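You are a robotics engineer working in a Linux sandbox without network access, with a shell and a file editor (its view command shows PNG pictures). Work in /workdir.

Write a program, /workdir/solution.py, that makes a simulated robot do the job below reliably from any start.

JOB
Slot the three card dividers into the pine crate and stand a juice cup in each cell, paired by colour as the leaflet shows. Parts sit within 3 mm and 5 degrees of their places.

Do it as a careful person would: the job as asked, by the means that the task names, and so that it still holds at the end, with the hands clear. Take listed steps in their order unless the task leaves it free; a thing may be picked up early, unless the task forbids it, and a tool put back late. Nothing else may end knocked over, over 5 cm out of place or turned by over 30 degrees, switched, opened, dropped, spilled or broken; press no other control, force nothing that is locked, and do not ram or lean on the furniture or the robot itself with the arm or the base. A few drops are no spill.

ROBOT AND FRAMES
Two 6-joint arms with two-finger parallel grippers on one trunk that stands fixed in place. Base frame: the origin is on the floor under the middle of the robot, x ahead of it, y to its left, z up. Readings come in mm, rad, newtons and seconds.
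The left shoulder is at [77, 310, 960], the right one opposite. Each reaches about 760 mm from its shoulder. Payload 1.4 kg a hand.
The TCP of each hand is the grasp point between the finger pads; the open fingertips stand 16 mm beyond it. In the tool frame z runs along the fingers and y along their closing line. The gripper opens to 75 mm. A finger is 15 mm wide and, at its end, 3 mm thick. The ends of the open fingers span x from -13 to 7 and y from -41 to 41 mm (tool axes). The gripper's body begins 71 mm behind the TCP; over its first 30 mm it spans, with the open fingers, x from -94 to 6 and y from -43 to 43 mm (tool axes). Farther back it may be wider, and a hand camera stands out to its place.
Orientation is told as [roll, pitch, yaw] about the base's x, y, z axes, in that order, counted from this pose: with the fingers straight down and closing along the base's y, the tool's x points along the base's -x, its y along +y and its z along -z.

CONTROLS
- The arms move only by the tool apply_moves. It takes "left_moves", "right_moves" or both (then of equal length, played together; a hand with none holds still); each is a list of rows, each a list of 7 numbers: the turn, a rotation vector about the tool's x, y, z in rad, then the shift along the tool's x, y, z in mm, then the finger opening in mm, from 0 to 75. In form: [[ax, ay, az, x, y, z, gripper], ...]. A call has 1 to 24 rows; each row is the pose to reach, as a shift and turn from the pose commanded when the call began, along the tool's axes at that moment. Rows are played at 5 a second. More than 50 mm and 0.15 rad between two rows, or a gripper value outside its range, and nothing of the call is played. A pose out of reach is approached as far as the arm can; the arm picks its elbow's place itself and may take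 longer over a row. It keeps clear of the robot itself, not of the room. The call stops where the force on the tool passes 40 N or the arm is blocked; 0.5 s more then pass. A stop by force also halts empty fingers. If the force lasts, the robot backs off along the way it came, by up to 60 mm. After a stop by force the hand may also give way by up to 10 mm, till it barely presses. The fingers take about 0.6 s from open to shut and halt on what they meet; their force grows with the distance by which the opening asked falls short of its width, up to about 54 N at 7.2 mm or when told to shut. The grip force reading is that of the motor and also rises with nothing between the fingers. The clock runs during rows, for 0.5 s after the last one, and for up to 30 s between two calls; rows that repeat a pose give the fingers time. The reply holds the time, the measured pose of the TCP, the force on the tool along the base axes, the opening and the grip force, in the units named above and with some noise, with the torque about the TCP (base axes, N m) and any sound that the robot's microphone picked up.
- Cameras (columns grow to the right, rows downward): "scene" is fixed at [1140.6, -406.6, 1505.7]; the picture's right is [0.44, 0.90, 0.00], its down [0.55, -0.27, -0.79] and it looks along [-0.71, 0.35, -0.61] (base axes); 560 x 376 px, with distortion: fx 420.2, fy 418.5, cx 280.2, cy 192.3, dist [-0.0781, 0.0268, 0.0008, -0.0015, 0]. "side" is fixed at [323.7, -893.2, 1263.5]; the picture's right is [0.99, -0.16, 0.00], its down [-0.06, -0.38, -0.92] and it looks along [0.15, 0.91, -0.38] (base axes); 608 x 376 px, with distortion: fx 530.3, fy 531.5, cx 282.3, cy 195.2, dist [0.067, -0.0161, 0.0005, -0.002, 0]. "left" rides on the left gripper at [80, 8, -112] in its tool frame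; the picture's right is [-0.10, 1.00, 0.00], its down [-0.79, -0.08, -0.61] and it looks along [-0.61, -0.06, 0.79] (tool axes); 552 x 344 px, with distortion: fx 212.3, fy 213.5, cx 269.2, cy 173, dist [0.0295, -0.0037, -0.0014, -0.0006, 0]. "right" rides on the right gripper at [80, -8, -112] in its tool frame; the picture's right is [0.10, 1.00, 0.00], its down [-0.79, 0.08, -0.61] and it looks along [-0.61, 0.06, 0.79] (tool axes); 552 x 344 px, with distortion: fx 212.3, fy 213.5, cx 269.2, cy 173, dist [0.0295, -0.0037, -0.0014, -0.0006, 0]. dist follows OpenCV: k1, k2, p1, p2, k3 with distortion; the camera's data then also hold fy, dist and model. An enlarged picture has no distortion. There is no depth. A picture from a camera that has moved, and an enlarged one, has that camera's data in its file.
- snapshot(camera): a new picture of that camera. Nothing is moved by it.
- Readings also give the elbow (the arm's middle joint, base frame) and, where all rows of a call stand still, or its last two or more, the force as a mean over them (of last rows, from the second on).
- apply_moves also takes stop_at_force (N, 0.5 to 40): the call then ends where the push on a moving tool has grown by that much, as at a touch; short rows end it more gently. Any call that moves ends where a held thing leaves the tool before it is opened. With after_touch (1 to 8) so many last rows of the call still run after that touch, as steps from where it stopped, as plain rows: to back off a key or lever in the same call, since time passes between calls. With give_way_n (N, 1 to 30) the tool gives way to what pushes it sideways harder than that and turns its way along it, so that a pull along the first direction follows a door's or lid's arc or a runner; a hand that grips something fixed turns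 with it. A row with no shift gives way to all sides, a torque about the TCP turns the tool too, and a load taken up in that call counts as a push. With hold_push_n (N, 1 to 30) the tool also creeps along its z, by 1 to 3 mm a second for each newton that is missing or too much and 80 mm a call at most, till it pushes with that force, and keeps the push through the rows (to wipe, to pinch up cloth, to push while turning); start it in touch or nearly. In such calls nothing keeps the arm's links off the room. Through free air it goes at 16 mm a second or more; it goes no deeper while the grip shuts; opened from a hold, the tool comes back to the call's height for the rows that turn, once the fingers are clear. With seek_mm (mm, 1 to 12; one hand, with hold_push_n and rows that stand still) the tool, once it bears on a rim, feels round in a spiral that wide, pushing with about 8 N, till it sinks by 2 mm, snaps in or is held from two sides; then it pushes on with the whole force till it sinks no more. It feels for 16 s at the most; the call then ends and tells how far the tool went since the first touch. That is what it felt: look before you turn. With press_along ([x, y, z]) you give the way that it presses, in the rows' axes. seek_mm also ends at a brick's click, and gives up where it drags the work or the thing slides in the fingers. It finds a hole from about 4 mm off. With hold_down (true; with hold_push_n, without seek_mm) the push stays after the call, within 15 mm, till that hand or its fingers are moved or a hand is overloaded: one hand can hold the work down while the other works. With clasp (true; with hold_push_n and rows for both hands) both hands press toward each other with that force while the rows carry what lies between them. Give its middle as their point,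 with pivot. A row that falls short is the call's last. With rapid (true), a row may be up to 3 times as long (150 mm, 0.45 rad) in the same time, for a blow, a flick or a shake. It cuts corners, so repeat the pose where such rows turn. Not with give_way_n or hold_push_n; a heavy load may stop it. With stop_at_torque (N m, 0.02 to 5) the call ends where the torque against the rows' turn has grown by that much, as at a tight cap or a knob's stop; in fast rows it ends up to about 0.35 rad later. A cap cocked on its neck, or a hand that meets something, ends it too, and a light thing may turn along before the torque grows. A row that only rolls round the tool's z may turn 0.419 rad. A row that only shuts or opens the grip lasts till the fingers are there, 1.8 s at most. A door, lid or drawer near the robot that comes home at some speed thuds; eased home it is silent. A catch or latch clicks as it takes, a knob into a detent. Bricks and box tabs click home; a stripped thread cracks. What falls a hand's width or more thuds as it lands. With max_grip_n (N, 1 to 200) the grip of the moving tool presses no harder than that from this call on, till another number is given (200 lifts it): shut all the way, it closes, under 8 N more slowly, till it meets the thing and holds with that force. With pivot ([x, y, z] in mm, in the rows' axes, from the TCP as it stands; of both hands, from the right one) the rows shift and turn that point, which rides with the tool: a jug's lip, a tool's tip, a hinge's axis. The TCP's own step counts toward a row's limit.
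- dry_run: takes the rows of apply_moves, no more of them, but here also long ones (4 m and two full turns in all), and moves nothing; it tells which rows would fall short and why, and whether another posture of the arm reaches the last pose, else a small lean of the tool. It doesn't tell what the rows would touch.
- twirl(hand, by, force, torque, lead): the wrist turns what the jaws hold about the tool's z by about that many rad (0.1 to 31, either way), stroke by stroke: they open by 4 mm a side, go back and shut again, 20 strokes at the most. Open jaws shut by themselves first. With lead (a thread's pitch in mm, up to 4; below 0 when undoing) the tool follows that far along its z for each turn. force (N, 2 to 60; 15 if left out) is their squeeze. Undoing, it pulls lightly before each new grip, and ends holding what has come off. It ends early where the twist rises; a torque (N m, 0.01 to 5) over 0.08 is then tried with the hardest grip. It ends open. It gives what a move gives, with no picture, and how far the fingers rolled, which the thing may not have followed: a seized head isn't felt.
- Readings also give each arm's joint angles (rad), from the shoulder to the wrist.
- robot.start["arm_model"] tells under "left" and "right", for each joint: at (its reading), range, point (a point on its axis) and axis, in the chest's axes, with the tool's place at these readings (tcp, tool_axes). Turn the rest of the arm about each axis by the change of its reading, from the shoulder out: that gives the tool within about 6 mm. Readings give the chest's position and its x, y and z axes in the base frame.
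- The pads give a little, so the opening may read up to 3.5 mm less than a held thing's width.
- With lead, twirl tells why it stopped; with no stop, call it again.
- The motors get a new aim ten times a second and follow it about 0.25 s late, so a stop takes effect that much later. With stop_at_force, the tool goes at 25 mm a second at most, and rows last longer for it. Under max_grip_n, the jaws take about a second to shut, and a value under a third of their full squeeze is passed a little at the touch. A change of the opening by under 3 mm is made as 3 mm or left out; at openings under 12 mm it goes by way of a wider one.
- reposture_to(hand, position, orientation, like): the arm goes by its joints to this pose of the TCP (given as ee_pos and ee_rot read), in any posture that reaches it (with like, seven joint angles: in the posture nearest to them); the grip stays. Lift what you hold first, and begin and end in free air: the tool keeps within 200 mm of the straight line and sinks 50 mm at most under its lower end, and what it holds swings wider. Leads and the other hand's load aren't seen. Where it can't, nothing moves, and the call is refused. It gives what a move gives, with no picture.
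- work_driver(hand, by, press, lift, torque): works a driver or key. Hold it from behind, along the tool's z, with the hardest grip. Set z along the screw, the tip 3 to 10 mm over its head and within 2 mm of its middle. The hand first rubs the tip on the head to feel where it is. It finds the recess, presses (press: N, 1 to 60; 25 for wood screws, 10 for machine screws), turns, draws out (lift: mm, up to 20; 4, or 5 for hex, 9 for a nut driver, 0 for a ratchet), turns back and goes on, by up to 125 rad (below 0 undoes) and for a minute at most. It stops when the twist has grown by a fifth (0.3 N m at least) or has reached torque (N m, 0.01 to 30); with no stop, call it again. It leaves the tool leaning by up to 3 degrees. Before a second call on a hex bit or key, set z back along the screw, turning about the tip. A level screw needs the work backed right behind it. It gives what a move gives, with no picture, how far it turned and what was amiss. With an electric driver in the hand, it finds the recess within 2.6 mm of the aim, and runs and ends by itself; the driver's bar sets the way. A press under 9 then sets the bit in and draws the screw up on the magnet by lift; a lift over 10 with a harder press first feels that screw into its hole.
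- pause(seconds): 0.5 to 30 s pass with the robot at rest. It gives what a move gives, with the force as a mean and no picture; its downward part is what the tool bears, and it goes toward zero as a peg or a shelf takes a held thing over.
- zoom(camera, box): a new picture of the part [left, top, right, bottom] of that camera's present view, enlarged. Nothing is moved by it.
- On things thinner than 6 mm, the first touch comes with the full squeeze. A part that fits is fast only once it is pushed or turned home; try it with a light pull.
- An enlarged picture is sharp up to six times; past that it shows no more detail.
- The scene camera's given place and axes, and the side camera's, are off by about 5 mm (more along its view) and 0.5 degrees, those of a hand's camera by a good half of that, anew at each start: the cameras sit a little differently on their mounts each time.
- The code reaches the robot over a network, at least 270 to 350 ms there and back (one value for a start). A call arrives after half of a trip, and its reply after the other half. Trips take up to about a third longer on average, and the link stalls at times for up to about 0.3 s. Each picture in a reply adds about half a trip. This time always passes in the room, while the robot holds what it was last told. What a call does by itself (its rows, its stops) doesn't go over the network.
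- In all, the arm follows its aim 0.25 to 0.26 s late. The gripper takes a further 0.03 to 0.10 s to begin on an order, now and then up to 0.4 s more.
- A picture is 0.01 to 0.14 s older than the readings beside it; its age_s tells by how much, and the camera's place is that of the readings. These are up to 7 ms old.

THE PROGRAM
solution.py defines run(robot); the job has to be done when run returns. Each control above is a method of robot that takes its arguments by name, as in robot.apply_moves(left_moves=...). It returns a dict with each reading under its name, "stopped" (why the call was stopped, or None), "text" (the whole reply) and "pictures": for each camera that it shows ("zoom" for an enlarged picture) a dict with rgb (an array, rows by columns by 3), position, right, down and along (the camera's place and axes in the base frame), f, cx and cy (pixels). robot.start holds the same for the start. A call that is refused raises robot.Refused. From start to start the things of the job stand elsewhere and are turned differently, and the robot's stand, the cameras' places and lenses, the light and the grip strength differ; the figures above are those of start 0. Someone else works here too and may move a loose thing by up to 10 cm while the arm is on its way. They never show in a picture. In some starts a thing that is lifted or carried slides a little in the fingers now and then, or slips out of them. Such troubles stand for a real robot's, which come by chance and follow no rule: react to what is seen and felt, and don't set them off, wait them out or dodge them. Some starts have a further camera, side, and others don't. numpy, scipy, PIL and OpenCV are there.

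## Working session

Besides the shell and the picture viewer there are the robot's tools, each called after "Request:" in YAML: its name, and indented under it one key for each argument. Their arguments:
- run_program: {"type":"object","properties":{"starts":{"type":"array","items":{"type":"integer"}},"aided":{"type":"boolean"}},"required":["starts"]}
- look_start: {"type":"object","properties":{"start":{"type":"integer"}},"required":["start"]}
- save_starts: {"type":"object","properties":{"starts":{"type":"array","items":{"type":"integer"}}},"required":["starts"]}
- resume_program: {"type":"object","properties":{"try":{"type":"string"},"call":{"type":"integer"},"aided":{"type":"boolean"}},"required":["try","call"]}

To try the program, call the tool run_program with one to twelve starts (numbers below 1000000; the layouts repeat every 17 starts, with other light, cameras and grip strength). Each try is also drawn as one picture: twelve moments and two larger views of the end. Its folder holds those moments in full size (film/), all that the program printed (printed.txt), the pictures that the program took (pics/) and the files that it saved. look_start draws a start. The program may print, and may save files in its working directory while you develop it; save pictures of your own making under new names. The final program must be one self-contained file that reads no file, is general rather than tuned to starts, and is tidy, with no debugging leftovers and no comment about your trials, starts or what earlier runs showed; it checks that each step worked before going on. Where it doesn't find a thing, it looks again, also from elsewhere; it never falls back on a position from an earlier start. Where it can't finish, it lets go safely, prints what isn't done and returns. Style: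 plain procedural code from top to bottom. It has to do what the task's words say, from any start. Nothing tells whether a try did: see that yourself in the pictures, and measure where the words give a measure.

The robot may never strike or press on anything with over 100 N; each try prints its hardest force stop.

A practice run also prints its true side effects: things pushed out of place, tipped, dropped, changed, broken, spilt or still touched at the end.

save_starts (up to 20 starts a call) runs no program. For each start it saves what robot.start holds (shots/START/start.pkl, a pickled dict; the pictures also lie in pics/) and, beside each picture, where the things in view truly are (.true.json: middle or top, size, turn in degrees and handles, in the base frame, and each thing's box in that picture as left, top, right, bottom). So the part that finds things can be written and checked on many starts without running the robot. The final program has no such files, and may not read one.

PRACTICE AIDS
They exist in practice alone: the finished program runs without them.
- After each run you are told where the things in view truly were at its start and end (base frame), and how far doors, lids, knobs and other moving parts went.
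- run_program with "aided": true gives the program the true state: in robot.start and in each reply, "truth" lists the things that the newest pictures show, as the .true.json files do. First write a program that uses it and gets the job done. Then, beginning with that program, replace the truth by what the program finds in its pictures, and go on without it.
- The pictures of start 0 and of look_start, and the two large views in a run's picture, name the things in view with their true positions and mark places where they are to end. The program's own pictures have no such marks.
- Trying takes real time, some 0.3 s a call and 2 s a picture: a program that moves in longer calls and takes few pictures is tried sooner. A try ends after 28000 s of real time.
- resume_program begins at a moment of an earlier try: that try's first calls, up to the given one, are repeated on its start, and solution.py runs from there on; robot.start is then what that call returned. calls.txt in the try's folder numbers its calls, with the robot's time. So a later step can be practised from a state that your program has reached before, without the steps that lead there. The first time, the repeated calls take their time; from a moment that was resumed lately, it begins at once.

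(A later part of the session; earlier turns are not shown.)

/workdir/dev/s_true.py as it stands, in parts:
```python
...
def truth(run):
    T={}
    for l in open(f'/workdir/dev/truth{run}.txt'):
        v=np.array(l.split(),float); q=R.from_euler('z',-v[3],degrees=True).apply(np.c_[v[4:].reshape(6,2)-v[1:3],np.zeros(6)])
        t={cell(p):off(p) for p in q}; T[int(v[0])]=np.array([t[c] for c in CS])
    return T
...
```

Request:
run_program:
  starts: [102,103,104,105,106,107,108,109,110,111,112,113]

```text
start 102: the program ran to its end; ended at 871 s after 521 calls; force stops 0; side effects: none; picture: runs/020_start102/film.png
truly, at the start (base frame, mm): pine cup crate middle [556.0, 158.0, 766.0], turned -100.0 degrees; long divider middle [521.0, 455.0, 777.0], turned -70.0 degrees; short divider middle [408.0, 414.0, 777.0], turned -70.0 degrees; short divider middle [464.0, 435.0, 777.0], turned -70.0 degrees; juice cup middle [543.0, -272.0, 790.0], turned -90.0 degrees; juice cup middle [458.0, -184.0, 790.0], turned -90.0 degrees; juice cup middle [629.0, -272.0, 790.0], turned -90.0 degrees; juice cup middle [544.0, -184.0, 790.0], turned -90.0 degrees; juice cup middle [457.0, -272.0, 790.0], turned -90.0 degrees; juice cup middle [630.0, -184.0, 790.0], turned -90.0 degrees; divider board middle [464.0, 435.0, 751.0], turned -70.0 degrees; cup board middle [544.0, -228.0, 743.0], turned -90.0 degrees
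truly, at the end (base frame, mm): pine cup crate middle [330.0, 0.0, 766.0], turned -90.0 degrees; long divider middle [330.0, 1.0, 777.0], turned -90.0 degrees; short divider middle [330.0, 35.0, 777.0], turned 0.0 degrees; short divider middle [331.0, -34.0, 777.0], turned 0.0 degrees; juice cup middle [295.0, 70.0, 790.0], turned -49.0 degrees; juice cup middle [365.0, 69.0, 790.0], turned -60.0 degrees; juice cup middle [297.0, 1.0, 790.0], turned -50.0 degrees; juice cup middle [364.0, 1.0, 790.0], turned -58.0 degrees; juice cup middle [364.0, -69.0, 790.0], turned -54.0 degrees; juice cup middle [296.0, -67.0, 790.0], turned -55.0 degrees; cup board middle [544.0, -228.0, 743.0], turned -90.0 degrees; divider board middle [464.0, 434.0, 751.0], turned -70.0 degrees

start 103: the program ran to its end; ended at 922 s after 557 calls; force stops 0; side effects: none; picture: runs/020_start103/film.png
truly, at the start (base frame, mm): pine cup crate middle [526.0, 204.0, 766.0], turned -62.0 degrees; long divider middle [474.0, 473.0, 777.0], turned -72.0 degrees; short divider middle [359.0, 436.0, 777.0], turned -72.0 degrees; short divider middle [416.0, 454.0, 777.0], turned -72.0 degrees; juice cup middle [577.0, -231.0, 790.0], turned -87.0 degrees; juice cup middle [487.0, -148.0, 790.0], turned -87.0 degrees; juice cup middle [663.0, -227.0, 790.0], turned -87.0 degrees; juice cup middle [573.0, -143.0, 790.0], turned -87.0 degrees; juice cup middle [491.0, -236.0, 790.0], turned -87.0 degrees; juice cup middle [658.0, -139.0, 790.0], turned -87.0 degrees; divider board middle [416.0, 454.0, 751.0], turned -72.0 degrees
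truly, at the end (base frame, mm): pine cup crate middle [343.0, 16.0, 766.0], turned -89.0 degrees; long divider middle [344.0, 16.0, 777.0], turned -89.0 degrees; short divider middle [343.0, 50.0, 777.0], turned 1.0 degrees; short divider middle [344.0, -19.0, 777.0], turned 1.0 degrees; juice cup middle [309.0, 85.0, 790.0], turned -47.0 degrees; juice cup middle [377.0, 83.0, 790.0], turned -59.0 degrees; juice cup middle [309.0, 16.0, 790.0], turned -53.0 degrees; juice cup middle [379.0, 16.0, 790.0], turned -59.0 degrees; juice cup middle [379.0, -53.0, 790.0], turned -48.0 degrees; juice cup middle [310.0, -54.0, 790.0], turned -57.0 degrees; cup board middle [575.0, -187.0, 743.0], turned -87.0 degrees; divider board middle [422.0, 456.0, 751.0], turned -73.0 degrees

start 104: the program ran to its end; ended at 1135 s after 733 calls; force stops 0; side effects: none; picture: runs/020_start104/film.png
truly, at the start (base frame, mm): pine cup crate middle [544.0, -25.0, 766.0], turned -106.0 degrees; long divider middle [638.0, 305.0, 777.0], turned -107.0 degrees; short divider middle [524.0, 340.0, 777.0], turned -107.0 degrees; short divider middle [581.0, 323.0, 777.0], turned -107.0 degrees; juice cup middle [460.0, -432.0, 790.0], turned -109.0 degrees; juice cup middle [407.0, -321.0, 790.0], turned -109.0 degrees; juice cup middle [542.0, -460.0, 790.0], turned -109.0 degrees; juice cup middle [489.0, -349.0, 790.0], turned -109.0 degrees; juice cup middle [379.0, -404.0, 790.0], turned -109.0 degrees; juice cup middle [570.0, -377.0, 790.0], turned -109.0 degrees; divider board middle [581.0, 323.0, 751.0], turned -107.0 degrees; cup board middle [474.0, -391.0, 743.0], turned -109.0 degrees
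truly, at the end (base frame, mm): pine cup crate middle [349.0, -12.0, 766.0], turned -89.0 degrees; long divider middle [349.0, -12.0, 777.0], turned 91.0 degrees; short divider middle [348.0, 22.0, 777.0], turned -179.0 degrees; short divider middle [349.0, -47.0, 777.0], turned -179.0 degrees; juice cup middle [312.0, 56.0, 790.0], turned -46.0 degrees; juice cup middle [383.0, 57.0, 790.0], turned -62.0 degrees; juice cup middle [315.0, -13.0, 790.0], turned -47.0 degrees; juice cup middle [384.0, -12.0, 790.0], turned -59.0 degrees; juice cup middle [385.0, -80.0, 790.0], turned -46.0 degrees; juice cup middle [315.0, -83.0, 790.0], turned -55.0 degrees; cup board middle [474.0, -391.0, 743.0], turned -109.0 degrees; divider board middle [581.0, 302.0, 751.0], turned -107.0 degrees

start 105: the program ran to its end; ended at 1317 s after 838 calls; force stops 0; side effects: none; picture: runs/020_start105/film.png
truly, at the start (base frame, mm): pine cup crate middle [512.0, 209.0, 766.0], turned -50.0 degrees; long divider middle [447.0, 533.0, 777.0], turned -68.0 degrees; short divider middle [336.0, 487.0, 777.0], turned -68.0 degrees; short divider middle [392.0, 510.0, 777.0], turned -68.0 degrees; juice cup middle [587.0, -208.0, 790.0], turned -82.0 degrees; juice cup middle [490.0, -132.0, 790.0], turned -82.0 degrees; juice cup middle [673.0, -196.0, 790.0], turned -82.0 degrees; juice cup middle [575.0, -120.0, 790.0], turned -82.0 degrees; juice cup middle [502.0, -219.0, 790.0], turned -82.0 degrees; juice cup middle [661.0, -109.0, 790.0], turned -82.0 degrees; divider board middle [392.0, 510.0, 751.0], turned -68.0 degrees
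truly, at the end (base frame, mm): pine cup crate middle [335.0, 16.0, 766.0], turned -85.0 degrees; long divider middle [335.0, 16.0, 777.0], turned -85.0 degrees; short divider middle [332.0, 50.0, 777.0], turned -176.0 degrees; short divider middle [338.0, -18.0, 777.0], turned -175.0 degrees; juice cup middle [294.0, 81.0, 790.0], turned -40.0 degrees; juice cup middle [363.0, 87.0, 790.0], turned -55.0 degrees; juice cup middle [300.0, 11.0, 790.0], turned -41.0 degrees; juice cup middle [369.0, 19.0, 790.0], turned -54.0 degrees; juice cup middle [375.0, -51.0, 790.0], turned -44.0 degrees; juice cup middle [308.0, -55.0, 790.0], turned -55.0 degrees; cup board middle [581.0, -164.0, 743.0], turned -82.0 degrees; divider board middle [391.0, 510.0, 751.0], turned -69.0 degrees

start 106: the program ran to its end; ended at 1065 s after 649 calls; force stops 0; side effects: none; picture: runs/020_start106/film.png
truly, at the start (base frame, mm): pine cup crate middle [526.0, -94.0, 766.0], turned -93.0 degrees; long divider middle [653.0, 186.0, 777.0], turned -103.0 degrees; short divider middle [536.0, 213.0, 777.0], turned -103.0 degrees; short divider middle [594.0, 199.0, 777.0], turned -103.0 degrees; juice cup middle [416.0, -473.0, 790.0], turned -107.0 degrees; juice cup middle [360.0, -363.0, 790.0], turned -107.0 degrees; juice cup middle [498.0, -498.0, 790.0], turned -107.0 degrees; juice cup middle [442.0, -389.0, 790.0], turned -107.0 degrees; juice cup middle [334.0, -447.0, 790.0], turned -107.0 degrees; juice cup middle [525.0, -414.0, 790.0], turned -107.0 degrees; cup board middle [429.0, -431.0, 743.0], turned -107.0 degrees
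truly, at the end (base frame, mm): pine cup crate middle [348.0, 1.0, 766.0], turned -92.0 degrees; long divider middle [349.0, 1.0, 777.0], turned 88.0 degrees; short divider middle [349.0, 35.0, 777.0], turned -1.0 degrees; short divider middle [348.0, -33.0, 777.0], turned -2.0 degrees; juice cup middle [315.0, 70.0, 790.0], turned -37.0 degrees; juice cup middle [384.0, 68.0, 790.0], turned -49.0 degrees; juice cup middle [314.0, 2.0, 790.0], turned -37.0 degrees; juice cup middle [384.0, -1.0, 790.0], turned -49.0 degrees; juice cup middle [382.0, -69.0, 790.0], turned -33.0 degrees; juice cup middle [313.0, -67.0, 790.0], turned -49.0 degrees; divider board middle [580.0, 203.0, 751.0], turned -103.0 degrees; cup board middle [429.0, -431.0, 743.0], turned -107.0 degrees

start 107: the program ran to its end; ended at 970 s after 571 calls; force stops 0; side effects: none; picture: runs/020_start107/film.png
truly, at the start (base frame, mm): pine cup crate middle [591.0, -4.0, 766.0], turned -99.0 degrees; long divider middle [636.0, 316.0, 777.0], turned -106.0 degrees; short divider middle [520.0, 349.0, 777.0], turned -106.0 degrees; short divider middle [578.0, 332.0, 777.0], turned -106.0 degrees; juice cup middle [461.0, -391.0, 790.0], turned -105.0 degrees; juice cup middle [401.0, -284.0, 790.0], turned -105.0 degrees; juice cup middle [543.0, -414.0, 790.0], turned -105.0 degrees; juice cup middle [484.0, -306.0, 790.0], turned -105.0 degrees; juice cup middle [378.0, -368.0, 790.0], turned -105.0 degrees; juice cup middle [567.0, -329.0, 790.0], turned -105.0 degrees; cup board middle [472.0, -349.0, 743.0], turned -105.0 degrees
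truly, at the end (base frame, mm): pine cup crate middle [322.0, -10.0, 766.0], turned -92.0 degrees; long divider middle [322.0, -9.0, 777.0], turned 88.0 degrees; short divider middle [324.0, 24.0, 777.0], turned 178.0 degrees; short divider middle [321.0, -44.0, 777.0], turned 178.0 degrees; juice cup middle [291.0, 60.0, 790.0], turned -50.0 degrees; juice cup middle [359.0, 58.0, 790.0], turned -64.0 degrees; juice cup middle [287.0, -7.0, 790.0], turned -48.0 degrees; juice cup middle [358.0, -11.0, 790.0], turned -62.0 degrees; juice cup middle [355.0, -81.0, 790.0], turned -52.0 degrees; juice cup middle [286.0, -78.0, 790.0], turned -60.0 degrees; cup board middle [472.0, -349.0, 743.0], turned -105.0 degrees; divider board middle [564.0, 335.0, 751.0], turned -104.0 degrees

start 108: the program ran to its end; ended at 1139 s after 716 calls; force stops 0; side effects: none; picture: runs/020_start108/film.png
truly, at the start (base frame, mm): pine cup crate middle [577.0, -134.0, 766.0], turned -101.0 degrees; long divider middle [633.0, 231.0, 777.0], turned -93.0 degrees; short divider middle [513.0, 236.0, 777.0], turned -93.0 degrees; short divider middle [573.0, 234.0, 777.0], turned -93.0 degrees; juice cup middle [449.0, -458.0, 790.0], turned -106.0 degrees; juice cup middle [391.0, -349.0, 790.0], turned -106.0 degrees; juice cup middle [532.0, -482.0, 790.0], turned -106.0 degrees; juice cup middle [473.0, -373.0, 790.0], turned -106.0 degrees; juice cup middle [366.0, -434.0, 790.0], turned -106.0 degrees; juice cup middle [556.0, -397.0, 790.0], turned -106.0 degrees; cup board middle [461.0, -415.0, 743.0], turned -106.0 degrees; divider board middle [573.0, 234.0, 751.0], turned -93.0 degrees
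truly, at the end (base frame, mm): pine cup crate middle [354.0, 5.0, 766.0], turned -88.0 degrees; long divider middle [354.0, 5.0, 777.0], turned -88.0 degrees; short divider middle [353.0, 40.0, 777.0], turned 2.0 degrees; short divider middle [356.0, -29.0, 777.0], turned 2.0 degrees; juice cup middle [316.0, 72.0, 790.0], turned -38.0 degrees; juice cup middle [386.0, 75.0, 790.0], turned -51.0 degrees; juice cup middle [319.0, 3.0, 790.0], turned -38.0 degrees; juice cup middle [388.0, 7.0, 790.0], turned -50.0 degrees; juice cup middle [391.0, -62.0, 790.0], turned -34.0 degrees; juice cup middle [322.0, -64.0, 790.0], turned -50.0 degrees; divider board middle [564.0, 246.0, 751.0], turned -93.0 degrees; cup board middle [461.0, -415.0, 743.0], turned -106.0 degrees

start 109: the program ran to its end; ended at 1067 s after 619 calls; force stops 0; side effects: none; picture: runs/020_start109/film.png
truly, at the start (base frame, mm): pine cup crate middle [536.0, -57.0, 766.0], turned -85.0 degrees; long divider middle [590.0, 317.0, 777.0], turned -93.0 degrees; short divider middle [470.0, 324.0, 777.0], turned -93.0 degrees; short divider middle [530.0, 320.0, 777.0], turned -93.0 degrees; juice cup middle [485.0, -378.0, 790.0], turned -109.0 degrees; juice cup middle [431.0, -267.0, 790.0], turned -109.0 degrees; juice cup middle [566.0, -406.0, 790.0], turned -109.0 degrees; juice cup middle [513.0, -295.0, 790.0], turned -109.0 degrees; juice cup middle [403.0, -351.0, 790.0], turned -109.0 degrees; juice cup middle [594.0, -322.0, 790.0], turned -109.0 degrees; cup board middle [499.0, -337.0, 743.0], turned -109.0 degrees
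truly, at the end (base frame, mm): pine cup crate middle [342.0, 4.0, 766.0], turned -87.0 degrees; long divider middle [342.0, 4.0, 777.0], turned 93.0 degrees; short divider middle [340.0, 38.0, 777.0], turned 3.0 degrees; short divider middle [344.0, -30.0, 777.0], turned 3.0 degrees; juice cup middle [305.0, 72.0, 790.0], turned -56.0 degrees; juice cup middle [373.0, 74.0, 790.0], turned -66.0 degrees; juice cup middle [308.0, 3.0, 790.0], turned -54.0 degrees; juice cup middle [377.0, 6.0, 790.0], turned -62.0 degrees; juice cup middle [380.0, -62.0, 790.0], turned -57.0 degrees; juice cup middle [311.0, -67.0, 790.0], turned -58.0 degrees; divider board middle [512.0, 315.0, 751.0], turned -92.0 degrees; cup board middle [499.0, -337.0, 743.0], turned -109.0 degrees

start 110: the program ran to its end; ended at 1069 s after 657 calls; force stops 0; side effects: none; picture: runs/020_start110/film.png
truly, at the start (base frame, mm): pine cup crate middle [544.0, 6.0, 766.0], turned -72.0 degrees; long divider middle [597.0, 314.0, 777.0], turned -106.0 degrees; short divider middle [481.0, 346.0, 777.0], turned -106.0 degrees; short divider middle [539.0, 330.0, 777.0], turned -106.0 degrees; juice cup middle [489.0, -357.0, 790.0], turned -101.0 degrees; juice cup middle [422.0, -254.0, 790.0], turned -101.0 degrees; juice cup middle [574.0, -374.0, 790.0], turned -101.0 degrees; juice cup middle [507.0, -271.0, 790.0], turned -101.0 degrees; juice cup middle [405.0, -340.0, 790.0], turned -101.0 degrees; juice cup middle [591.0, -288.0, 790.0], turned -101.0 degrees; divider board middle [539.0, 330.0, 751.0], turned -106.0 degrees; cup board middle [498.0, -314.0, 743.0], turned -101.0 degrees
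truly, at the end (base frame, mm): pine cup crate middle [353.0, 3.0, 766.0], turned -87.0 degrees; long divider middle [353.0, 2.0, 777.0], turned 93.0 degrees; short divider middle [351.0, 37.0, 777.0], turned -177.0 degrees; short divider middle [355.0, -32.0, 777.0], turned -177.0 degrees; juice cup middle [317.0, 70.0, 790.0], turned -46.0 degrees; juice cup middle [385.0, 72.0, 790.0], turned -57.0 degrees; juice cup middle [320.0, 1.0, 790.0], turned -45.0 degrees; juice cup middle [388.0, 4.0, 790.0], turned -57.0 degrees; juice cup middle [391.0, -64.0, 790.0], turned -47.0 degrees; juice cup middle [323.0, -67.0, 790.0], turned -54.0 degrees; cup board middle [498.0, -314.0, 743.0], turned -101.0 degrees; divider board middle [535.0, 323.0, 751.0], turned -106.0 degrees

start 111: the program ran to its end; ended at 1077 s after 678 calls; force stops 0; side effects: none; picture: runs/020_start111/film.png
truly, at the start (base frame, mm): pine cup crate middle [514.0, 233.0, 766.0], turned -74.0 degrees; long divider middle [478.0, 542.0, 777.0], turned -64.0 degrees; short divider middle [370.0, 489.0, 777.0], turned -64.0 degrees; short divider middle [424.0, 515.0, 777.0], turned -64.0 degrees; juice cup middle [586.0, -190.0, 790.0], turned -78.0 degrees; juice cup middle [483.0, -123.0, 790.0], turned -78.0 degrees; juice cup middle [670.0, -172.0, 790.0], turned -78.0 degrees; juice cup middle [567.0, -104.0, 790.0], turned -78.0 degrees; juice cup middle [502.0, -209.0, 790.0], turned -78.0 degrees; juice cup middle [651.0, -86.0, 790.0], turned -78.0 degrees; divider board middle [424.0, 515.0, 751.0], turned -64.0 degrees
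truly, at the end (base frame, mm): pine cup crate middle [317.0, 9.0, 766.0], turned -90.0 degrees; long divider middle [317.0, 9.0, 777.0], turned -90.0 degrees; short divider middle [318.0, 43.0, 777.0], turned 0.0 degrees; short divider middle [318.0, -25.0, 777.0], turned 0.0 degrees; juice cup middle [283.0, 78.0, 790.0], turned -43.0 degrees; juice cup middle [351.0, 78.0, 790.0], turned -58.0 degrees; juice cup middle [283.0, 8.0, 790.0], turned -37.0 degrees; juice cup middle [352.0, 8.0, 790.0], turned -55.0 degrees; juice cup middle [352.0, -60.0, 790.0], turned -42.0 degrees; juice cup middle [283.0, -59.0, 790.0], turned -59.0 degrees; cup board middle [577.0, -147.0, 743.0], turned -78.0 degrees

start 112: the program ran to its end; ended at 1195 s after 752 calls; force stops 0; side effects: none; picture: runs/020_start112/film.png
truly, at the start (base frame, mm): pine cup crate middle [537.0, 145.0, 766.0], turned -72.0 degrees; long divider middle [479.0, 514.0, 777.0], turned -74.0 degrees; short divider middle [363.0, 482.0, 777.0], turned -74.0 degrees; short divider middle [421.0, 498.0, 777.0], turned -74.0 degrees; juice cup middle [547.0, -200.0, 790.0], turned -89.0 degrees; juice cup middle [460.0, -114.0, 790.0], turned -89.0 degrees; juice cup middle [633.0, -199.0, 790.0], turned -89.0 degrees; juice cup middle [546.0, -112.0, 790.0], turned -89.0 degrees; juice cup middle [461.0, -202.0, 790.0], turned -89.0 degrees; juice cup middle [632.0, -111.0, 790.0], turned -89.0 degrees; divider board middle [421.0, 498.0, 751.0], turned -74.0 degrees
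truly, at the end (base frame, mm): pine cup crate middle [310.0, 4.0, 766.0], turned -87.0 degrees; long divider middle [310.0, 4.0, 777.0], turned 93.0 degrees; short divider middle [308.0, 38.0, 777.0], turned -177.0 degrees; short divider middle [312.0, -30.0, 777.0], turned -177.0 degrees; juice cup middle [272.0, 70.0, 790.0], turned -54.0 degrees; juice cup middle [340.0, 74.0, 790.0], turned -66.0 degrees; juice cup middle [275.0, 1.0, 790.0], turned -52.0 degrees; juice cup middle [344.0, 6.0, 790.0], turned -62.0 degrees; juice cup middle [349.0, -63.0, 790.0], turned -55.0 degrees; juice cup middle [279.0, -69.0, 790.0], turned -57.0 degrees; cup board middle [547.0, -156.0, 743.0], turned -89.0 degrees

start 113: the program ran to its end; ended at 1034 s after 608 calls; force stops 0; side effects: none; picture: runs/020_start113/film.png
truly, at the start (base frame, mm): pine cup crate middle [573.0, -88.0, 766.0], turned -131.0 degrees; long divider middle [659.0, 264.0, 777.0], turned -102.0 degrees; short divider middle [542.0, 289.0, 777.0], turned -102.0 degrees; short divider middle [601.0, 277.0, 777.0], turned -102.0 degrees; juice cup middle [438.0, -453.0, 790.0], turned -111.0 degrees; juice cup middle [390.0, -339.0, 790.0], turned -111.0 degrees; juice cup middle [518.0, -484.0, 790.0], turned -111.0 degrees; juice cup middle [470.0, -371.0, 790.0], turned -111.0 degrees; juice cup middle [358.0, -421.0, 790.0], turned -111.0 degrees; juice cup middle [550.0, -402.0, 790.0], turned -111.0 degrees; cup board middle [454.0, -412.0, 743.0], turned -111.0 degrees
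truly, at the end (base frame, mm): pine cup crate middle [342.0, -13.0, 766.0], turned -90.0 degrees; long divider middle [342.0, -13.0, 777.0], turned 90.0 degrees; short divider middle [343.0, 22.0, 777.0], turned 0.0 degrees; short divider middle [343.0, -48.0, 777.0], turned 0.0 degrees; juice cup middle [307.0, 55.0, 790.0], turned -46.0 degrees; juice cup middle [376.0, 55.0, 790.0], turned -60.0 degrees; juice cup middle [341.0, -1264.0, 25.0], turned 12.0 degrees; juice cup middle [377.0, -13.0, 790.0], turned -57.0 degrees; juice cup middle [378.0, -82.0, 790.0], turned -45.0 degrees; juice cup middle [308.0, -82.0, 790.0], turned -51.0 degrees; cup board middle [454.0, -412.0, 743.0], turned -111.0 degrees
Not done: no further cup could be taken. Not in the crate: yellow cup.
```

View /workdir/runs/020_start113/film.png

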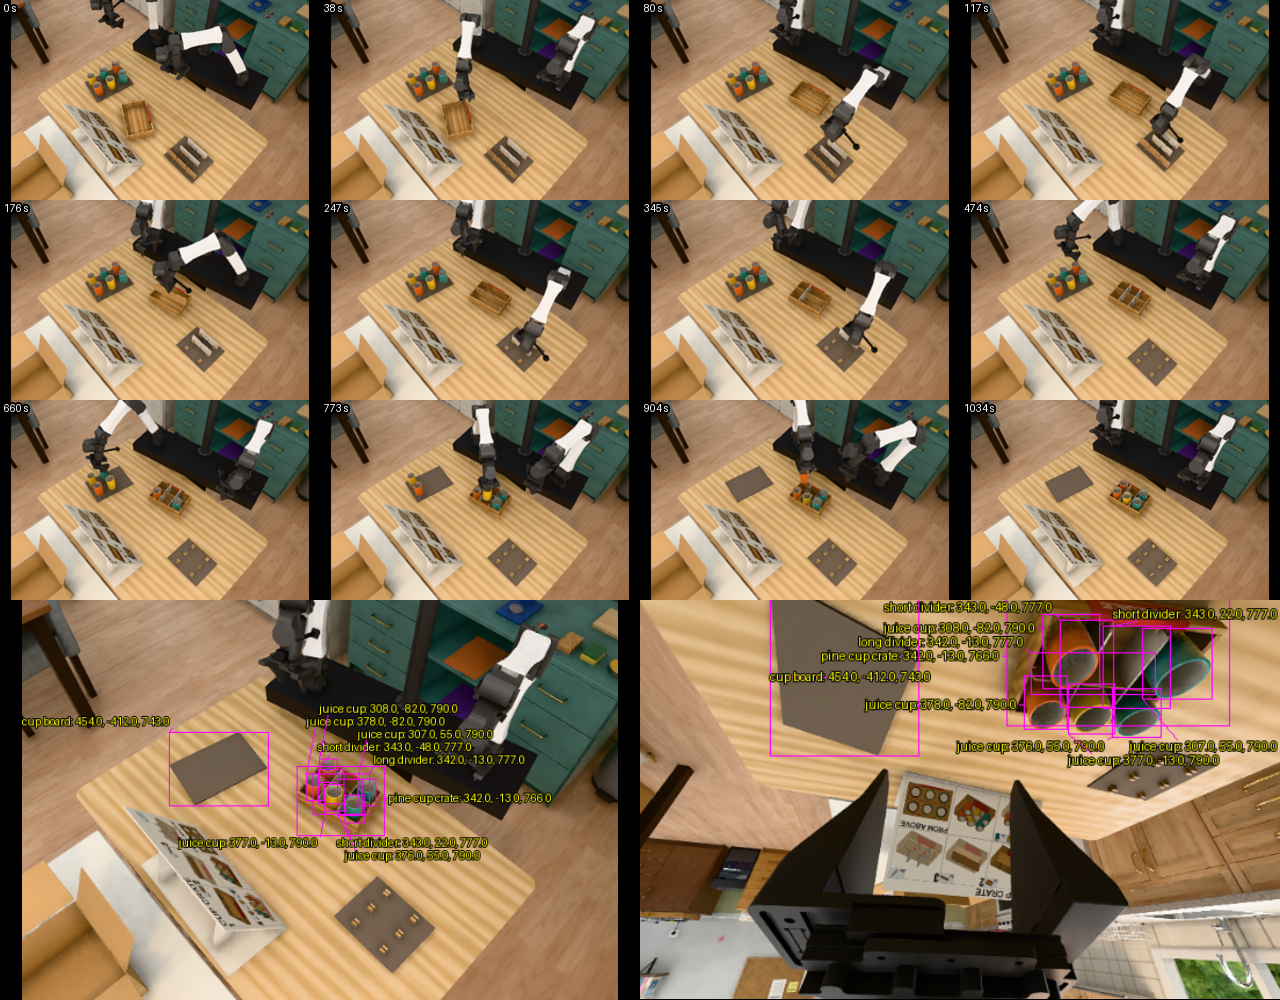

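```bash
cd /workdir && ls runs/020_start113 runs/020_start113/film | head -40; ls runs/020_start113/pics | wc -l; grep -n -i -E "left the tool|thud|stopp" runs/020_start1*/calls.txt | cut -c1-260 | head -40; head -5 runs/020_start113/calls.txt | cut -c1-300; cat dev/s_true.py
```

```text
runs/020_start113:
calls.txt
film
film.png
pics
printed.txt
solution.py

runs/020_start113/film:
00_0s.png
01_38s.png
02_80s.png
03_117s.png
04_176s.png
05_247s.png
06_345s.png
07_474s.png
08_660s.png
09_773s.png
10_904s.png
11_1034s.png
294
1 4.0 s apply_moves
2 5.4 s apply_moves
3 9.5 s apply_moves
4 10.9 s apply_moves
5 11.3 s snapshot
import sys,glob,re,numpy as np
np.set_printoptions(suppress=True,precision=1,linewidth=200,sign=' ',floatmode='fixed')
from scipy.spatial.transform import Rotation as R
def P(l,h=44):
    m=re.search(r'\(([-\d.]+),([-\d.]+),([-\d.]+) r\[([^\]]*)\]',l)
    if not m: return None
    p=np.array([float(m.group(i)) for i in (1,2,3)]); r=R.from_rotvec(np.radians([float(x) for x in m.group(4).split()]))
    return p+r.apply([0,0,h])
def cell(p): return (int(np.round(p[0]/69)),int(np.sign(p[1])))
def off(p): c=cell(p); return p[:2]-[69*c[0],34.5*c[1]]
CS=[(x,y) for x in (-1,0,1) for y in (-1,1)]
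def truth(run):
    T={}
    for l in open(f'/workdir/dev/truth{run}.txt'):
        v=np.array(l.split(),float); q=R.from_euler('z',-v[3],degrees=True).apply(np.c_[v[4:].reshape(6,2)-v[1:3],np.zeros(6)])
        t={cell(p):off(p) for p in q}; T[int(v[0])]=np.array([t[c] for c in CS])
    return T
def logged(run,s,h):
    rel={};chk={};mode=None
    for l in open(f'/workdir/runs/{run}_start{s}/log.txt'):
        if re.match('stand_cup|adjust_cup',l): mode=rel
        if l.startswith('check'): mode=chk
        if l.startswith('  inspect') and mode is not None and P(l) is not None: p=P(l,h); mode[cell(p)]=off(p)
    return [np.array([m.get(c,(np.nan,np.nan)) for c in CS]) for m in (rel,chk)]
if __name__=='__main__':
    run=sys.argv[1]; T=truth(run)
    for s,t in T.items():
        r,c=logged(run,s,44); print(s,'true',np.hypot(*t.T),'rel-t',(r-t).mean(0),(r-t).std(0),'chk-t',(c-t).mean(0),(c-t).std(0))
    np.set_printoptions(precision=2)
    t=np.concatenate(list(T.values())); print('truth',t.mean(0),t.std(0))
    for h in (0,44,66,88):
        L=[logged(run,s,h) for s in T]; r=np.concatenate([l[0] for l in L]); c=np.concatenate([l[1] for l in L])
        print(h,'rel',(r-t).mean(0),(r-t).std(0),'chk',(c-t).mean(0),(c-t).std(0),'avg',((c+r)/2-t).std(0),'r-c',(r-c).mean(0),(r-c).std(0))
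```

```bash
cd /workdir && cat > dev/truth020.txt <<E
102 330 0 -90 295 70 365 69 297 1 364 1 364 -69 296 -67
103 343 16 -89 309 85 377 83 309 16 379 16 379 -53 310 -54
104 349 -12 -89 312 56 383 57 315 -13 384 -12 385 -80 315 -83
105 335 16 -85 294 81 363 87 300 11 369 19 375 -51 308 -55
106 348 1 -92 315 70 384 68 314 2 384 -1 382 -69 313 -67
107 322 -10 -92 291 60 359 58 287 -7 358 -11 355 -81 286 -78
108 354 5 -88 316 72 386 75 319 3 388 7 391 -62 322 -64
109 342 4 -87 305 72 373 74 308 3 377 6 380 -62 311 -67
110 353 3 -87 317 70 385 72 320 1 388 4 391 -64 323 -67
111 317 9 -90 283 78 351 78 283 8 352 8 352 -60 283 -59
112 310 4 -87 272 70 340 74 275 1 344 6 349 -63 279 -69
E
cd dev && python3 -c "
from s_true import *
for s,t in truth('020').items(): print(s,np.hypot(*t.T))
"; cd ..; awk '$2>655 && $2<780' runs/020_start113/calls.txt | tr '\n' ';' | sed 's/apply_moves/m/g'; echo; ls runs/020_start113/pics | grep png | tr '\n' ' '; cat mont.py
```

```text
102 [ 1.1  0.5  1.8  1.1  2.1  0.5]
103 [ 1.8  2.7  0.8  1.6  0.5  0.7]
104 [ 1.4  0.9  0.6  0.8  1.6  0.5]
105 [ 1.0  0.8  2.1  0.4  1.5  1.3]
106 [ 1.5  1.2  0.5  1.7  1.9  1.9]
107 [ 1.1  0.3  1.9  1.5  0.9  1.3]
108 [ 1.3  0.2  1.0  0.9  1.2  0.8]
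109 [ 1.4  0.7  0.9  0.6  0.3  1.1]
110 [ 2.1  2.1  1.5  1.0  1.1  0.1]
111 [ 0.5  0.5  1.1  1.1  1.1  0.5]
112 [ 1.1  1.1  1.3  0.5  2.3  0.9]
384 655.2 s m;385 655.6 s zoom;386 657.5 s m;387 658.9 s m;388 660.4 s m;389 661.9 s m;390 663.3 s m;391 664.8 s m;392 665.2 s zoom;393 667.1 s m;394 668.3 s m;395 670.9 s m;396 674.0 s m;397 675.8 s m;398 677.2 s m;399 682.8 s m;400 684.3 s m;401 685.7 s m;402 686.0 s zoom;403 687.0 s zoom;404 690.0 s m;405 691.2 s m;406 692.5 s m;407 693.8 s m;408 695.0 s m;409 696.2 s m;410 697.9 s m;411 699.5 s m;412 701.1 s m;413 702.7 s m;414 704.3 s m;415 706.0 s m;416 707.7 s m;417 709.4 s m;418 711.0 s m;419 712.3 s m;420 713.5 s m;421 713.8 s zoom;422 714.9 s zoom;423 717.3 s m;424 719.7 s m;425 720.0 s zoom;426 721.1 s zoom;427 727.6 s m;428 729.0 s m;429 729.3 s zoom;430 732.2 s m;431 733.5 s m;432 733.8 s zoom;433 735.6 s m;434 736.9 s m;435 738.0 s m;436 739.5 s m;437 740.9 s m;438 742.4 s m;439 743.8 s m;440 745.2 s m;441 745.5 s zoom;442 749.5 s m;443 752.3 s m;444 754.4 s m;445 755.8 s m;446 760.6 s m;447 762.0 s m;448 762.3 s zoom;449 763.6 s zoom;450 766.7 s m;451 767.9 s m;452 769.2 s m;453 770.4 s m;454 771.7 s m;455 773.3 s m;456 775.0 s m;457 776.6 s m;458 778.2 s m;459 779.9 s m;
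000_left.png 000_right.png 000_scene.png 000_side.png 007_left.png 008_zoom.png 009_left.png 010_zoom.png 011_right.png 013_zoom.png 017_zoom.png 022_zoom.png 032_zoom.png 042_zoom.png 047_left.png 048_zoom.png 052_zoom.png 056_zoom.png 074_zoom.png 083_zoom.png 088_zoom.png 091_zoom.png 101_zoom.png 114_zoom.png 115_zoom.png 117_zoom.png 118_zoom.png 125_zoom.png 126_zoom.png 132_zoom.png 133_zoom.png 144_zoom.png 145_zoom.png 149_zoom.png 150_zoom.png 153_zoom.png 156_zoom.png 162_zoom.png 172_zoom.png 173_zoom.png 176_zoom.png 177_zoom.png 182_zoom.png 183_zoom.png 189_zoom.png 190_zoom.png 205_zoom.png 206_zoom.png 210_zoom.png 211_zoom.png 215_zoom.png 220_zoom.png 228_zoom.png 238_zoom.png 239_zoom.png 245_zoom.png 246_zoom.png 252_zoom.png 253_zoom.png 268_zoom.png 269_zoom.png 273_zoom.png 274_zoom.png 280_zoom.png 284_zoom.png 298_zoom.png 304_zoom.png 308_right.png 309_zoom.png 313_zoom.png 317_zoom.png 324_zoom.png 333_zoom.png 334_zoom.png 349_zoom.png 350_zoom.png 352_zoom.png 353_zoom.png 363_zoom.png 364_zoom.png 367_zoom.png 368_zoom.png 372_zoom.png 375_zoom.png 383_zoom.png 391_zoom.png 392_zoom.png 410_zoom.png 411_zoom.png 419_zoom.png 420_zoom.png 423_zoom.png 424_zoom.png 428_zoom.png 432_zoom.png 440_zoom.png 450_zoom.png 451_zoom.png 470_zoom.png 471_zoom.png 474_zoom.png 475_zoom.png 478_zoom.png 482_zoom.png 491_zoom.png 498_zoom.png 499_zoom.png 523_zoom.png 524_zoom.png 534_zoom.png 535_zoom.png 539_zoom.png 540_zoom.png 543_zoom.png 546_zoom.png 553_zoom.png 569_right.png 570_zoom.png 573_zoom.png 575_zoom.png 581_zoom.png 589_zoom.png 590_zoom.png 607_zoom.png 608_zoom.png 611_zoom.png 612_zoom.png 617_zoom.png 618_zoom.png 621_zoom.png 622_zoom.png 626_right.png 627_zoom.png 630_right.png 631_zoom.png 634_right.png 635_zoom.png 638_right.png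 639_zoom.png 642_right.png 643_zoom.png 646_right.png 647_zoom.png 651_right.png 652_zoom.png 655_right.png 656_zoom.png import sys,cv2,numpy as np
def mont(fs,out,cols=3,scale=1.0,label=True):
    ims=[]
    for f in fs:
        im=cv2.imread(f) if isinstance(f,str) else f
        if scale!=1: im=cv2.resize(im,None,fx=scale,fy=scale,interpolation=cv2.INTER_CUBIC if scale>1 else cv2.INTER_AREA)
        if label and isinstance(f,str): cv2.putText(im,f.split('/')[-1][:-4],(3,12),0,0.45,(255,0,255),1)
        ims.append(im)
    H=max(i.shape[0] for i in ims); W=max(i.shape[1] for i in ims)
    rows=(len(ims)+cols-1)//cols
    M=np.zeros((rows*H,min(cols,len(ims))*W,3),np.uint8)
    for k,im in enumerate(ims): M[k//cols*H:k//cols*H+im.shape[0],k%cols*W:k%cols*W+im.shape[1]]=im
    cv2.imwrite(out,M)
if __name__=='__main__':
    mont(sys.argv[3:],'v/a.png',int(sys.argv[1]),float(sys.argv[2]))
```

```bash
cd /workdir && P=runs/020_start113/pics; python3 - <<E
import re
calls=[l.split() for l in open('runs/020_start113/calls.txt')]
pics=[c for c in calls if c[3] in('zoom','snapshot')]
import glob,os
fs=sorted(f for f in os.listdir('$P') if f.endswith('png') and not f.startswith('000'))
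print(len(pics),len(fs))
for c,f in list(zip(pics,fs))[88:]: print(c[0],c[1],f,end=' | ')
E
python3 mont.py 4 0.55 $P/428_zoom.png $P/440_zoom.png $P/450_zoom.png $P/478_zoom.png $P/491_zoom.png $P/498_zoom.png $P/543_zoom.png $P/546_zoom.png $P/553_zoom.png $P/569_right.png $P/570_zoom.png $P/573_zoom.png
```

```text
143 143
377 640.3 424_zoom.png | 381 649.9 428_zoom.png | 385 655.6 432_zoom.png | 392 665.2 440_zoom.png | 402 686.0 450_zoom.png | 403 687.0 451_zoom.png | 421 713.8 470_zoom.png | 422 714.9 471_zoom.png | 425 720.0 474_zoom.png | 426 721.1 475_zoom.png | 429 729.3 478_zoom.png | 432 733.8 482_zoom.png | 441 745.5 491_zoom.png | 448 762.3 498_zoom.png | 449 763.6 499_zoom.png | 472 796.3 523_zoom.png | 473 797.5 524_zoom.png | 483 809.6 534_zoom.png | 484 810.4 535_zoom.png | 487 815.3 539_zoom.png | 488 816.4 540_zoom.png | 491 824.9 543_zoom.png | 494 829.3 546_zoom.png | 501 838.8 553_zoom.png | 516 867.0 569_right.png | 517 868.5 570_zoom.png | 520 876.3 573_zoom.png | 522 879.5 575_zoom.png | 528 887.6 581_zoom.png | 535 904.5 589_zoom.png | 536 905.5 590_zoom.png | 553 930.5 607_zoom.png | 554 931.6 608_zoom.png | 557 935.1 611_zoom.png | 558 936.0 612_zoom.png | 563 942.1 617_zoom.png | 564 942.8 618_zoom.png | 567 948.0 621_zoom.png | 568 949.1 622_zoom.png | 571 955.8 626_right.png | 572 957.2 627_zoom.png | 575 963.7 630_right.png | 576 965.1 631_zoom.png | 579 972.4 634_right.png | 580 973.8 635_zoom.png | 583 980.2 638_right.png | 584 981.6 639_zoom.png | 587 988.3 642_right.png | 588 989.7 643_zoom.png | 591 996.6 646_right.png | 592 998.0 647_zoom.png | 595 1004.7 651_right.png | 596 1006.0 652_zoom.png | 599 1013.1 655_right.png | 600 1014.4 656_zoom.png | 
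```

View /workdir/v/a.png

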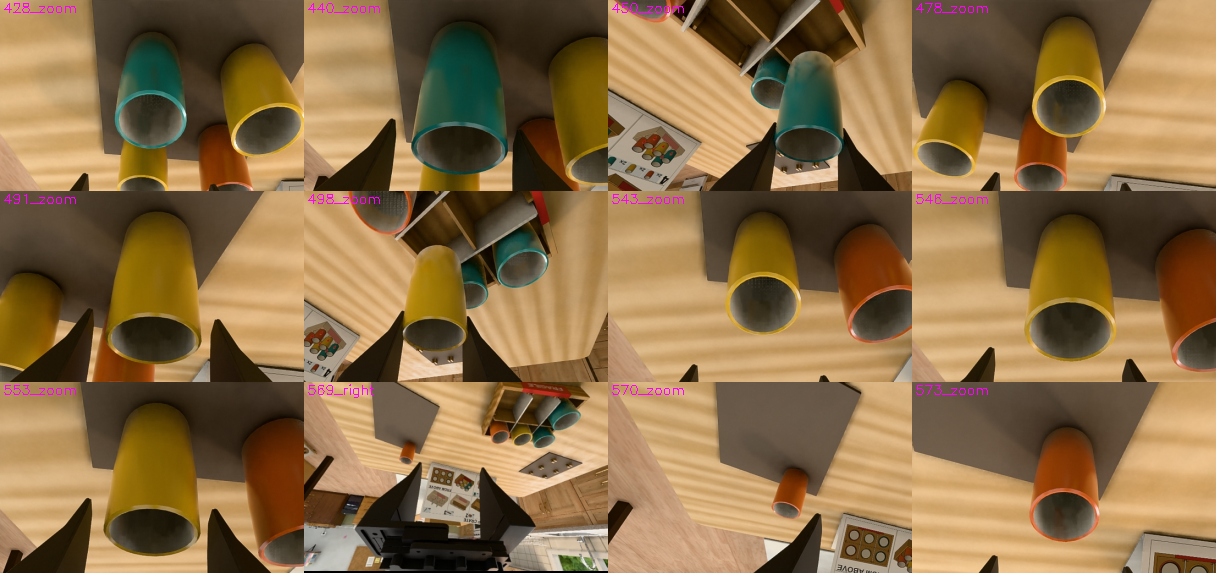

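```bash
cd /workdir && sed -n '441,448p;499,517p' runs/020_start113/calls.txt; mkdir -p dev_v20 && cp dev/p[1-9]_*.py dev_v20/ && cp solution.py dev_v20/solution_final.py; cmp solution.py runs/020_start113/solution.py && echo same; for f in 491_zoom 553_zoom; do cat runs/020_start113/pics/$f.json; echo; done; grep -l -i "left the tool" runs/*/log.txt | head -40; cat dev/dbg.py | head -70
```

```text
441 745.5 s zoom
442 749.5 s apply_moves
443 752.3 s apply_moves
444 754.4 s apply_moves
445 755.8 s apply_moves
446 760.6 s apply_moves
447 762.0 s apply_moves
448 762.3 s zoom
499 837.0 s apply_moves
500 838.4 s apply_moves
501 838.8 s zoom
502 840.6 s apply_moves
503 841.9 s apply_moves
504 843.1 s apply_moves
505 844.3 s apply_moves
506 845.5 s apply_moves
507 848.3 s apply_moves
508 851.2 s apply_moves
509 853.0 s apply_moves
510 854.5 s apply_moves
511 857.0 s apply_moves
512 858.8 s apply_moves
513 861.0 s apply_moves
514 865.2 s apply_moves
515 866.7 s apply_moves
516 867.0 s snapshot
517 868.5 s zoom
same
{"position": [354.5, -356.5, 908.4], "right": [0.0928, 0.9943, -0.0523], "down": [0.5105, -0.0024, 0.8599], "along": [0.8549, -0.1065, -0.5078], "f": 460.7, "cx": 281.3, "cy": 271.8, "age_s": 0.041}
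{"position": [408.5, -448.3, 907.1], "right": [0.2982, 0.9527, -0.0594], "down": [0.5003, -0.1031, 0.8597], "along": [0.8129, -0.2861, -0.5073], "f": 457.2, "cx": 277.1, "cy": 269.1, "age_s": 0.037}
runs/010_start14/log.txt
runs/010_start2/log.txt
runs/010_start5/log.txt
runs/010_start9/log.txt
runs/015_start14/log.txt
runs/015_start3/log.txt
runs/016_start1/log.txt
runs/016_start14/log.txt
runs/016_start2/log.txt
runs/016_start3/log.txt
runs/017_start18/log.txt
runs/018_start37/log.txt
runs/019_start1/log.txt
runs/019_start13/log.txt


# ======== development only
import pickle, time, os, traceback
np.set_printoptions(suppress=True, precision=1, linewidth=200)
_LOG = open('log.txt', 'w'); _N = [0]; _TRUTH = {}; _T0 = time.time(); _JOB = [None]; _CALL = [0]
def log(*a): print(*a, file=_LOG, flush=True)
def _p(T): return f"({T[0,3]:.1f},{T[1,3]:.1f},{T[2,3]:.1f} r{np.degrees(turn_of(T))})"
def _w(T): return f"({T[0,3]:.0f},{T[1,3]:.0f},{T[2,3]:.0f} y{yaw_of(T):.1f})"
def _t(T): return f"({T[0,3]:.0f},{T[1,3]:.0f},{T[2,3]:.0f} h{heading_of(T):.0f} t{180-lean_of(T):.0f})"
class _Spy:
    def __init__(s, r): s._r = r; s.start = r.start; s.Refused = r.Refused
    def __getattr__(s, n):
        f = getattr(s._r, n)
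        def g(**k):
            r = f(**k); _CALL[0] += 1
            if r.get('truth'): _TRUTH['now'] = r['truth']
            if r.get('stopped'): log('   !! STOP', _CALL[0], r['stopped'][:70], r.get('left_ee_pos'), r.get('right_ee_pos'), r.get('left_opening'), r.get('right_opening'), r['text'][:0].replace('\n', ' | '))
            for l in r['text'].split('\n'):
                if 'sound' in l.lower() or 'hear' in l.lower(): log('   !! ', _CALL[0], l[:200])
            if n == 'apply_moves': _TRUTH['last'] = r
            if 'hold_push_n' in k: log('   push', _CALL[0], r['left_wrist_force'], r['text'].split('\n')[0][:150])
            return r
        return g
_best_fit = best_fit; _fit_part = fit_part
def best_fit(views, body, expected, spreads, others=(), patches=()):
    return _note(_best_fit(views, body, expected, spreads, others, patches), views, body, expected, spreads, others)
def fit_part(views, body, expected, near, far, others):
    return _note(_fit_part(views, body, expected, near, far, others), views, body, expected, [near, far], others)
def _note(fit, views, body, expected, spreads, others):
    _N[0] += 1
    ims = []
    for v in views:
        im = v['rgb'][:, :, ::-1].copy()
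        for u in pixels_of(v, carry(fit['pose'], outline(v, body, fit['pose'], others, 7)[0])):
            cv2.circle(im, (int(round(u[0])), int(round(u[1]))), 0, (255, 255, 0), -1)
        ims.append(im)
    cv2.imwrite(f'f{_N[0]:03d}.jpg', np.hstack(ims), [1, 93])
    d = twist_between(expected, fit['pose'])
    log(f"      f{_N[0]} c{_CALL[0]} m{fit['match']:.2f} col{fit['colour']:.2f} n{fit['count']} d{np.degrees(d[:3])}{d[3:]}")
    if _KEEP or fit['match'] < 0.47: pickle.dump(dict(views=[{k: x for k, x in v.items() if k not in ('log', 'edges', 'colours')} for v in views], body=body, expected=expected, spreads=spreads, others=others, fit=fit), open(f'f{_N[0]:03d}.pkl', 'wb'))
    return fit
_KEEP = False
def _wrap(name, after=None, before=None):
    f = globals()[name]
    def g(*a, **k):
        if before: log(before(*a, **k))
        r = f(*a, **k)
        if after: log(after(r, *a, **k))
        return r
    globals()[name] = g
_wrap('sight', lambda r, arm, th, *a, **k: f"    sight {arm['name']} {th.get('name', 'card')} {'OK' if r else 'FAILED'} {(_p if 'loose' in th else _w)(th['pose'])} tool{_t(tool_of(arm))} slant{np.degrees(turn_of(arm['slant']))} lift{arm['lift']:.1f}")
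_wrap('gauge', lambda r, job, arm: f"  gauge {_p(r) if r is not None else None} grip{_p(arm['load']['grip']@spin(0))} F{np.array(_TRUTH['last'][arm['name']+'_wrist_force'])} op{arm['opening']:.1f}")
_wrap('standing_place', lambda r, *a, **k: f"  inspect {_p(r) if r is not None else None}")
_wrap('set_jaws', lambda r, arm, o, **k: f"  jaws {arm['name']} {o} -> {arm['opening']:.1f} c{_CALL[0]} grip {_TRUTH['last'][arm['name']+'_grip_force']} F{np.array(_TRUTH['last'][arm['name']+'_wrist_force'])}")
_wrap('home_in', lambda r, arm, goal, *a: f"    home c{_CALL[0]} {r} miss{twist_between(tool_of(arm), goal) * (57.3,57.3,57.3,1,1,1)} reach{reach_left(arm, goal):.0f}")
_wrap('sink', lambda r, arm, goal, *a: f"    sink c{_CALL[0]} {r} miss{(tool_of(arm)[:3,3]-goal[:3,3])} F{np.array(_TRUTH['last'][arm['name']+'_wrist_force'])}")
_wrap('plan_cup_grip', lambda r, job, cup, cell: f"  plan {cell} {_w(cup['pose'])} {np.array(r)}")
_wrap('note_cups', lambda r, job, found: '  cups ' + ' '.join(f"{c['colour'][0]}({c['pose'][0,3]:.0f},{c['pose'][1,3]:.0f}){c['merit']:.2f}" for c in job['cups']) + f' of {len(found)}')
_wrap('slide', lambda r, arm, th, grip, route: f"slide done {r}", lambda arm, th, grip, route: f"slide c{_CALL[0]} {arm['name']} {th['name']} grip{_t(grip)} " + ' '.join(_w(s) for s in route))
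_wrap('find', None, lambda th, arms: f"find c{_CALL[0]} {th['name']}")
_wrap('search_card', lambda r, job, arm, card: f"search_card {r[0]['name']} lean {None if r[1] is None else round(lean_of(r[1]))} mid {None if r[1] is None else carry(r[1], (0, 0, 31))} truth {[(t['centre'], t['tilt']) for t in _TRUTH.get('now', []) if t['name'].endswith('divider') and t['tilt'] > 1]}")
def _spot_log(r, views, body, near, reach, things, levels):
    _note(dict(r, colour=r['merit']), views, body, near, [], things); return f"   spot_card merit {r['merit']:.2f} {_p(r['pose'])}"
_wrap('spot_card', _spot_log)
_wrap('plan_face_grip', lambda r, *a: f"  plan_face {r[0]:.1f} {_p(r[1])} grip{_t(r[2])}")
_wrap('plan_edge_grip', lambda r, *a: f"  plan_edge {r[0]:.1f} {_p(r[1])} grip{_t(r[2])}")
_wrap('touch_down', lambda r, arm, *a: f"  felt c{_CALL[0]} {_t(tool_of(arm))} z{tool_of(arm)[2,3]:.1f} F{arm['force']}", lambda arm, *a: f"  touch_down c{_CALL[0]} {_t(tool_of(arm))} F{arm['force']}")
_wrap('drag_card', lambda r, job, arm, card, frame: f"drawn c{_CALL[0]} {_w(frame)} -> {_w(card['fallen'])}")
_wrap('withdraw', None, lambda arm, h: f"withdraw c{_CALL[0]} {h} holds {holds(arm)}")
```

```bash
cd /workdir; for f in runs/010_start*/log.txt runs/017_start*/log.txt runs/018_start*/log.txt runs/00[6-9]_start*/log.txt; do grep -H -i "left the tool" $f | cut -c1-230; done; echo; grep -h "jaws right 0.0" runs/018_start*/log.txt | awk '{print $5, $8}' | sort | uniq -c | sort -k2 -n | awk '{printf "%s/%s ", $2,$3}' | cut -c1-900
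cat > /tmp/probe.py <<'E'
def run(robot):
    print(robot.start["text"][:1500])
    for k in range(5):
        r = robot.snapshot(camera="scene")
        print(r.get("time"), [(t["name"], t.get("centre"), t.get("tilt")) for t in r.get("truth", []) if "juice" in t["name"]])
E
cp /tmp/probe.py solution.py
```

```text
runs/010_start14/log.txt:   !! STOP 289 stopped in row 11 (right hand): the held thing left the tool; the commanded pose is now the measured one time: 491.1 | left_ee_pos: [264.7, 289.8, 1050.4] | left_ee_rot: [-0.028, -0.283, 0.0
runs/010_start14/log.txt:   !! STOP 678 stopped in row 9 (right hand): the held thing left the tool; the commanded pose is now the measured one time: 1092.1 | left_ee_pos: [214.5, 156.9, 975.3] | left_ee_rot: [-0.019, -0.475, -1.1
runs/010_start2/log.txt:   !! STOP 425 stopped in row 8 (right hand): the held thing left the tool; the commanded pose is now the measured one time: 732.1 | left_ee_pos: [250.4, 298.0, 977.3] | left_ee_rot: [0.047, -0.437, -1.33] 
runs/010_start5/log.txt:   !! STOP 393 stopped in row 10 (right hand): the held thing left the tool; the commanded pose is now the measured one time: 642.6 | left_ee_pos: [289.9, 143.8, 975.6] | left_ee_rot: [0.007, -0.379, -1.136
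runs/010_start9/log.txt:   !! STOP 140 stopped in row 5 (left hand): the held thing left the tool; the commanded pose is now the measured one time: 228.7 | left_ee_pos: [413.6, 546.0, 904.8] | left_ee_rot: [0.02, -0.293, -1.098] |
runs/017_start18/log.txt:   !! STOP 315 stopped in row 6 (right hand): the held thing left the tool; the comma [292.9, 150.7, 985.6] [488.3, -149.9, 863.5] 75.0 37.6 
runs/017_start18/log.txt:   !! STOP 638 stopped in row 9 (right hand): the held thing left the tool; the comma [251.5, 232.1, 985.7] [660.0, -137.7, 875.5] 75.0 18.9 
runs/018_start37/log.txt:   !! STOP 102 stopped in row 19 (left hand): the held thing left the tool; the comma [334.8, 118.9, 900.4] [243.2, -238.4, 977.4] 0.0 75.1 
runs/018_start37/log.txt:   !! STOP 130 stopped in row 21 (left hand): the held thing left the tool; the comma [339.0, 172.1, 892.2] [264.8, -229.4, 1047.3] 0.0 75.1 

6.6/54.6 6.7/53.2 6.8/25.2 6.8/47.3 6.8/52.8 49.4/10.8 49.5/7.8 49.6/10.2 49.7/10.0 49.8/9.8 49.9/8.9 50.0/12.3 50.0/12.4 50.0/5.9 50.0/9.6 50.2/10.5 50.2/11.3 50.2/11.6 50.2/12.1 50.2/12.6 50.2/7.5 50.2/8.1 50.2/8.2 50.2/12.2 50.4/10.8 50.4/12.0 50.4/12.2 50.4/6.1 50.4/8.2 50.5/10.3 50.5/10.4 50.5/6.6 50.5/6.8 50.5/8.4 50.6/11.6 50.6/8.7 50.7/13.6 50.8/11.0 50.8/11.6 50.8/12.0 50.8/12.1 50.8/13.7 50.8/7.3 50.8/7.8 50.8/8.6 50.8/8.9 50.8/9.8 50.9/10.6 50.9/10.8 50.9/12.6 50.9/13.0 51.0/11.8 51.0/12.5 51.1/11.9 51.1/12.3 51.1/12.5 51.1/12.6 51.1/12.7 51.1/12.8 51.1/13.2 51.1/13.6 51.1/14.0 51.1/9.8 51.2/10.8 51.2/10.9 51.2/11.9 51.2/12.3 51.2/13.0 51.2/13.1 51.2/13.2 51.3/12.2 51.3/14.3 51.3/13.3 51.5/11.7 51.5/11.8 51.5/12.0 51.5/12.1 51.5/12.3 51.5/9.8 51.6/10.4 51.6/13.4 51.7/10.5 51.7/11.5 51.7/12.2 
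```

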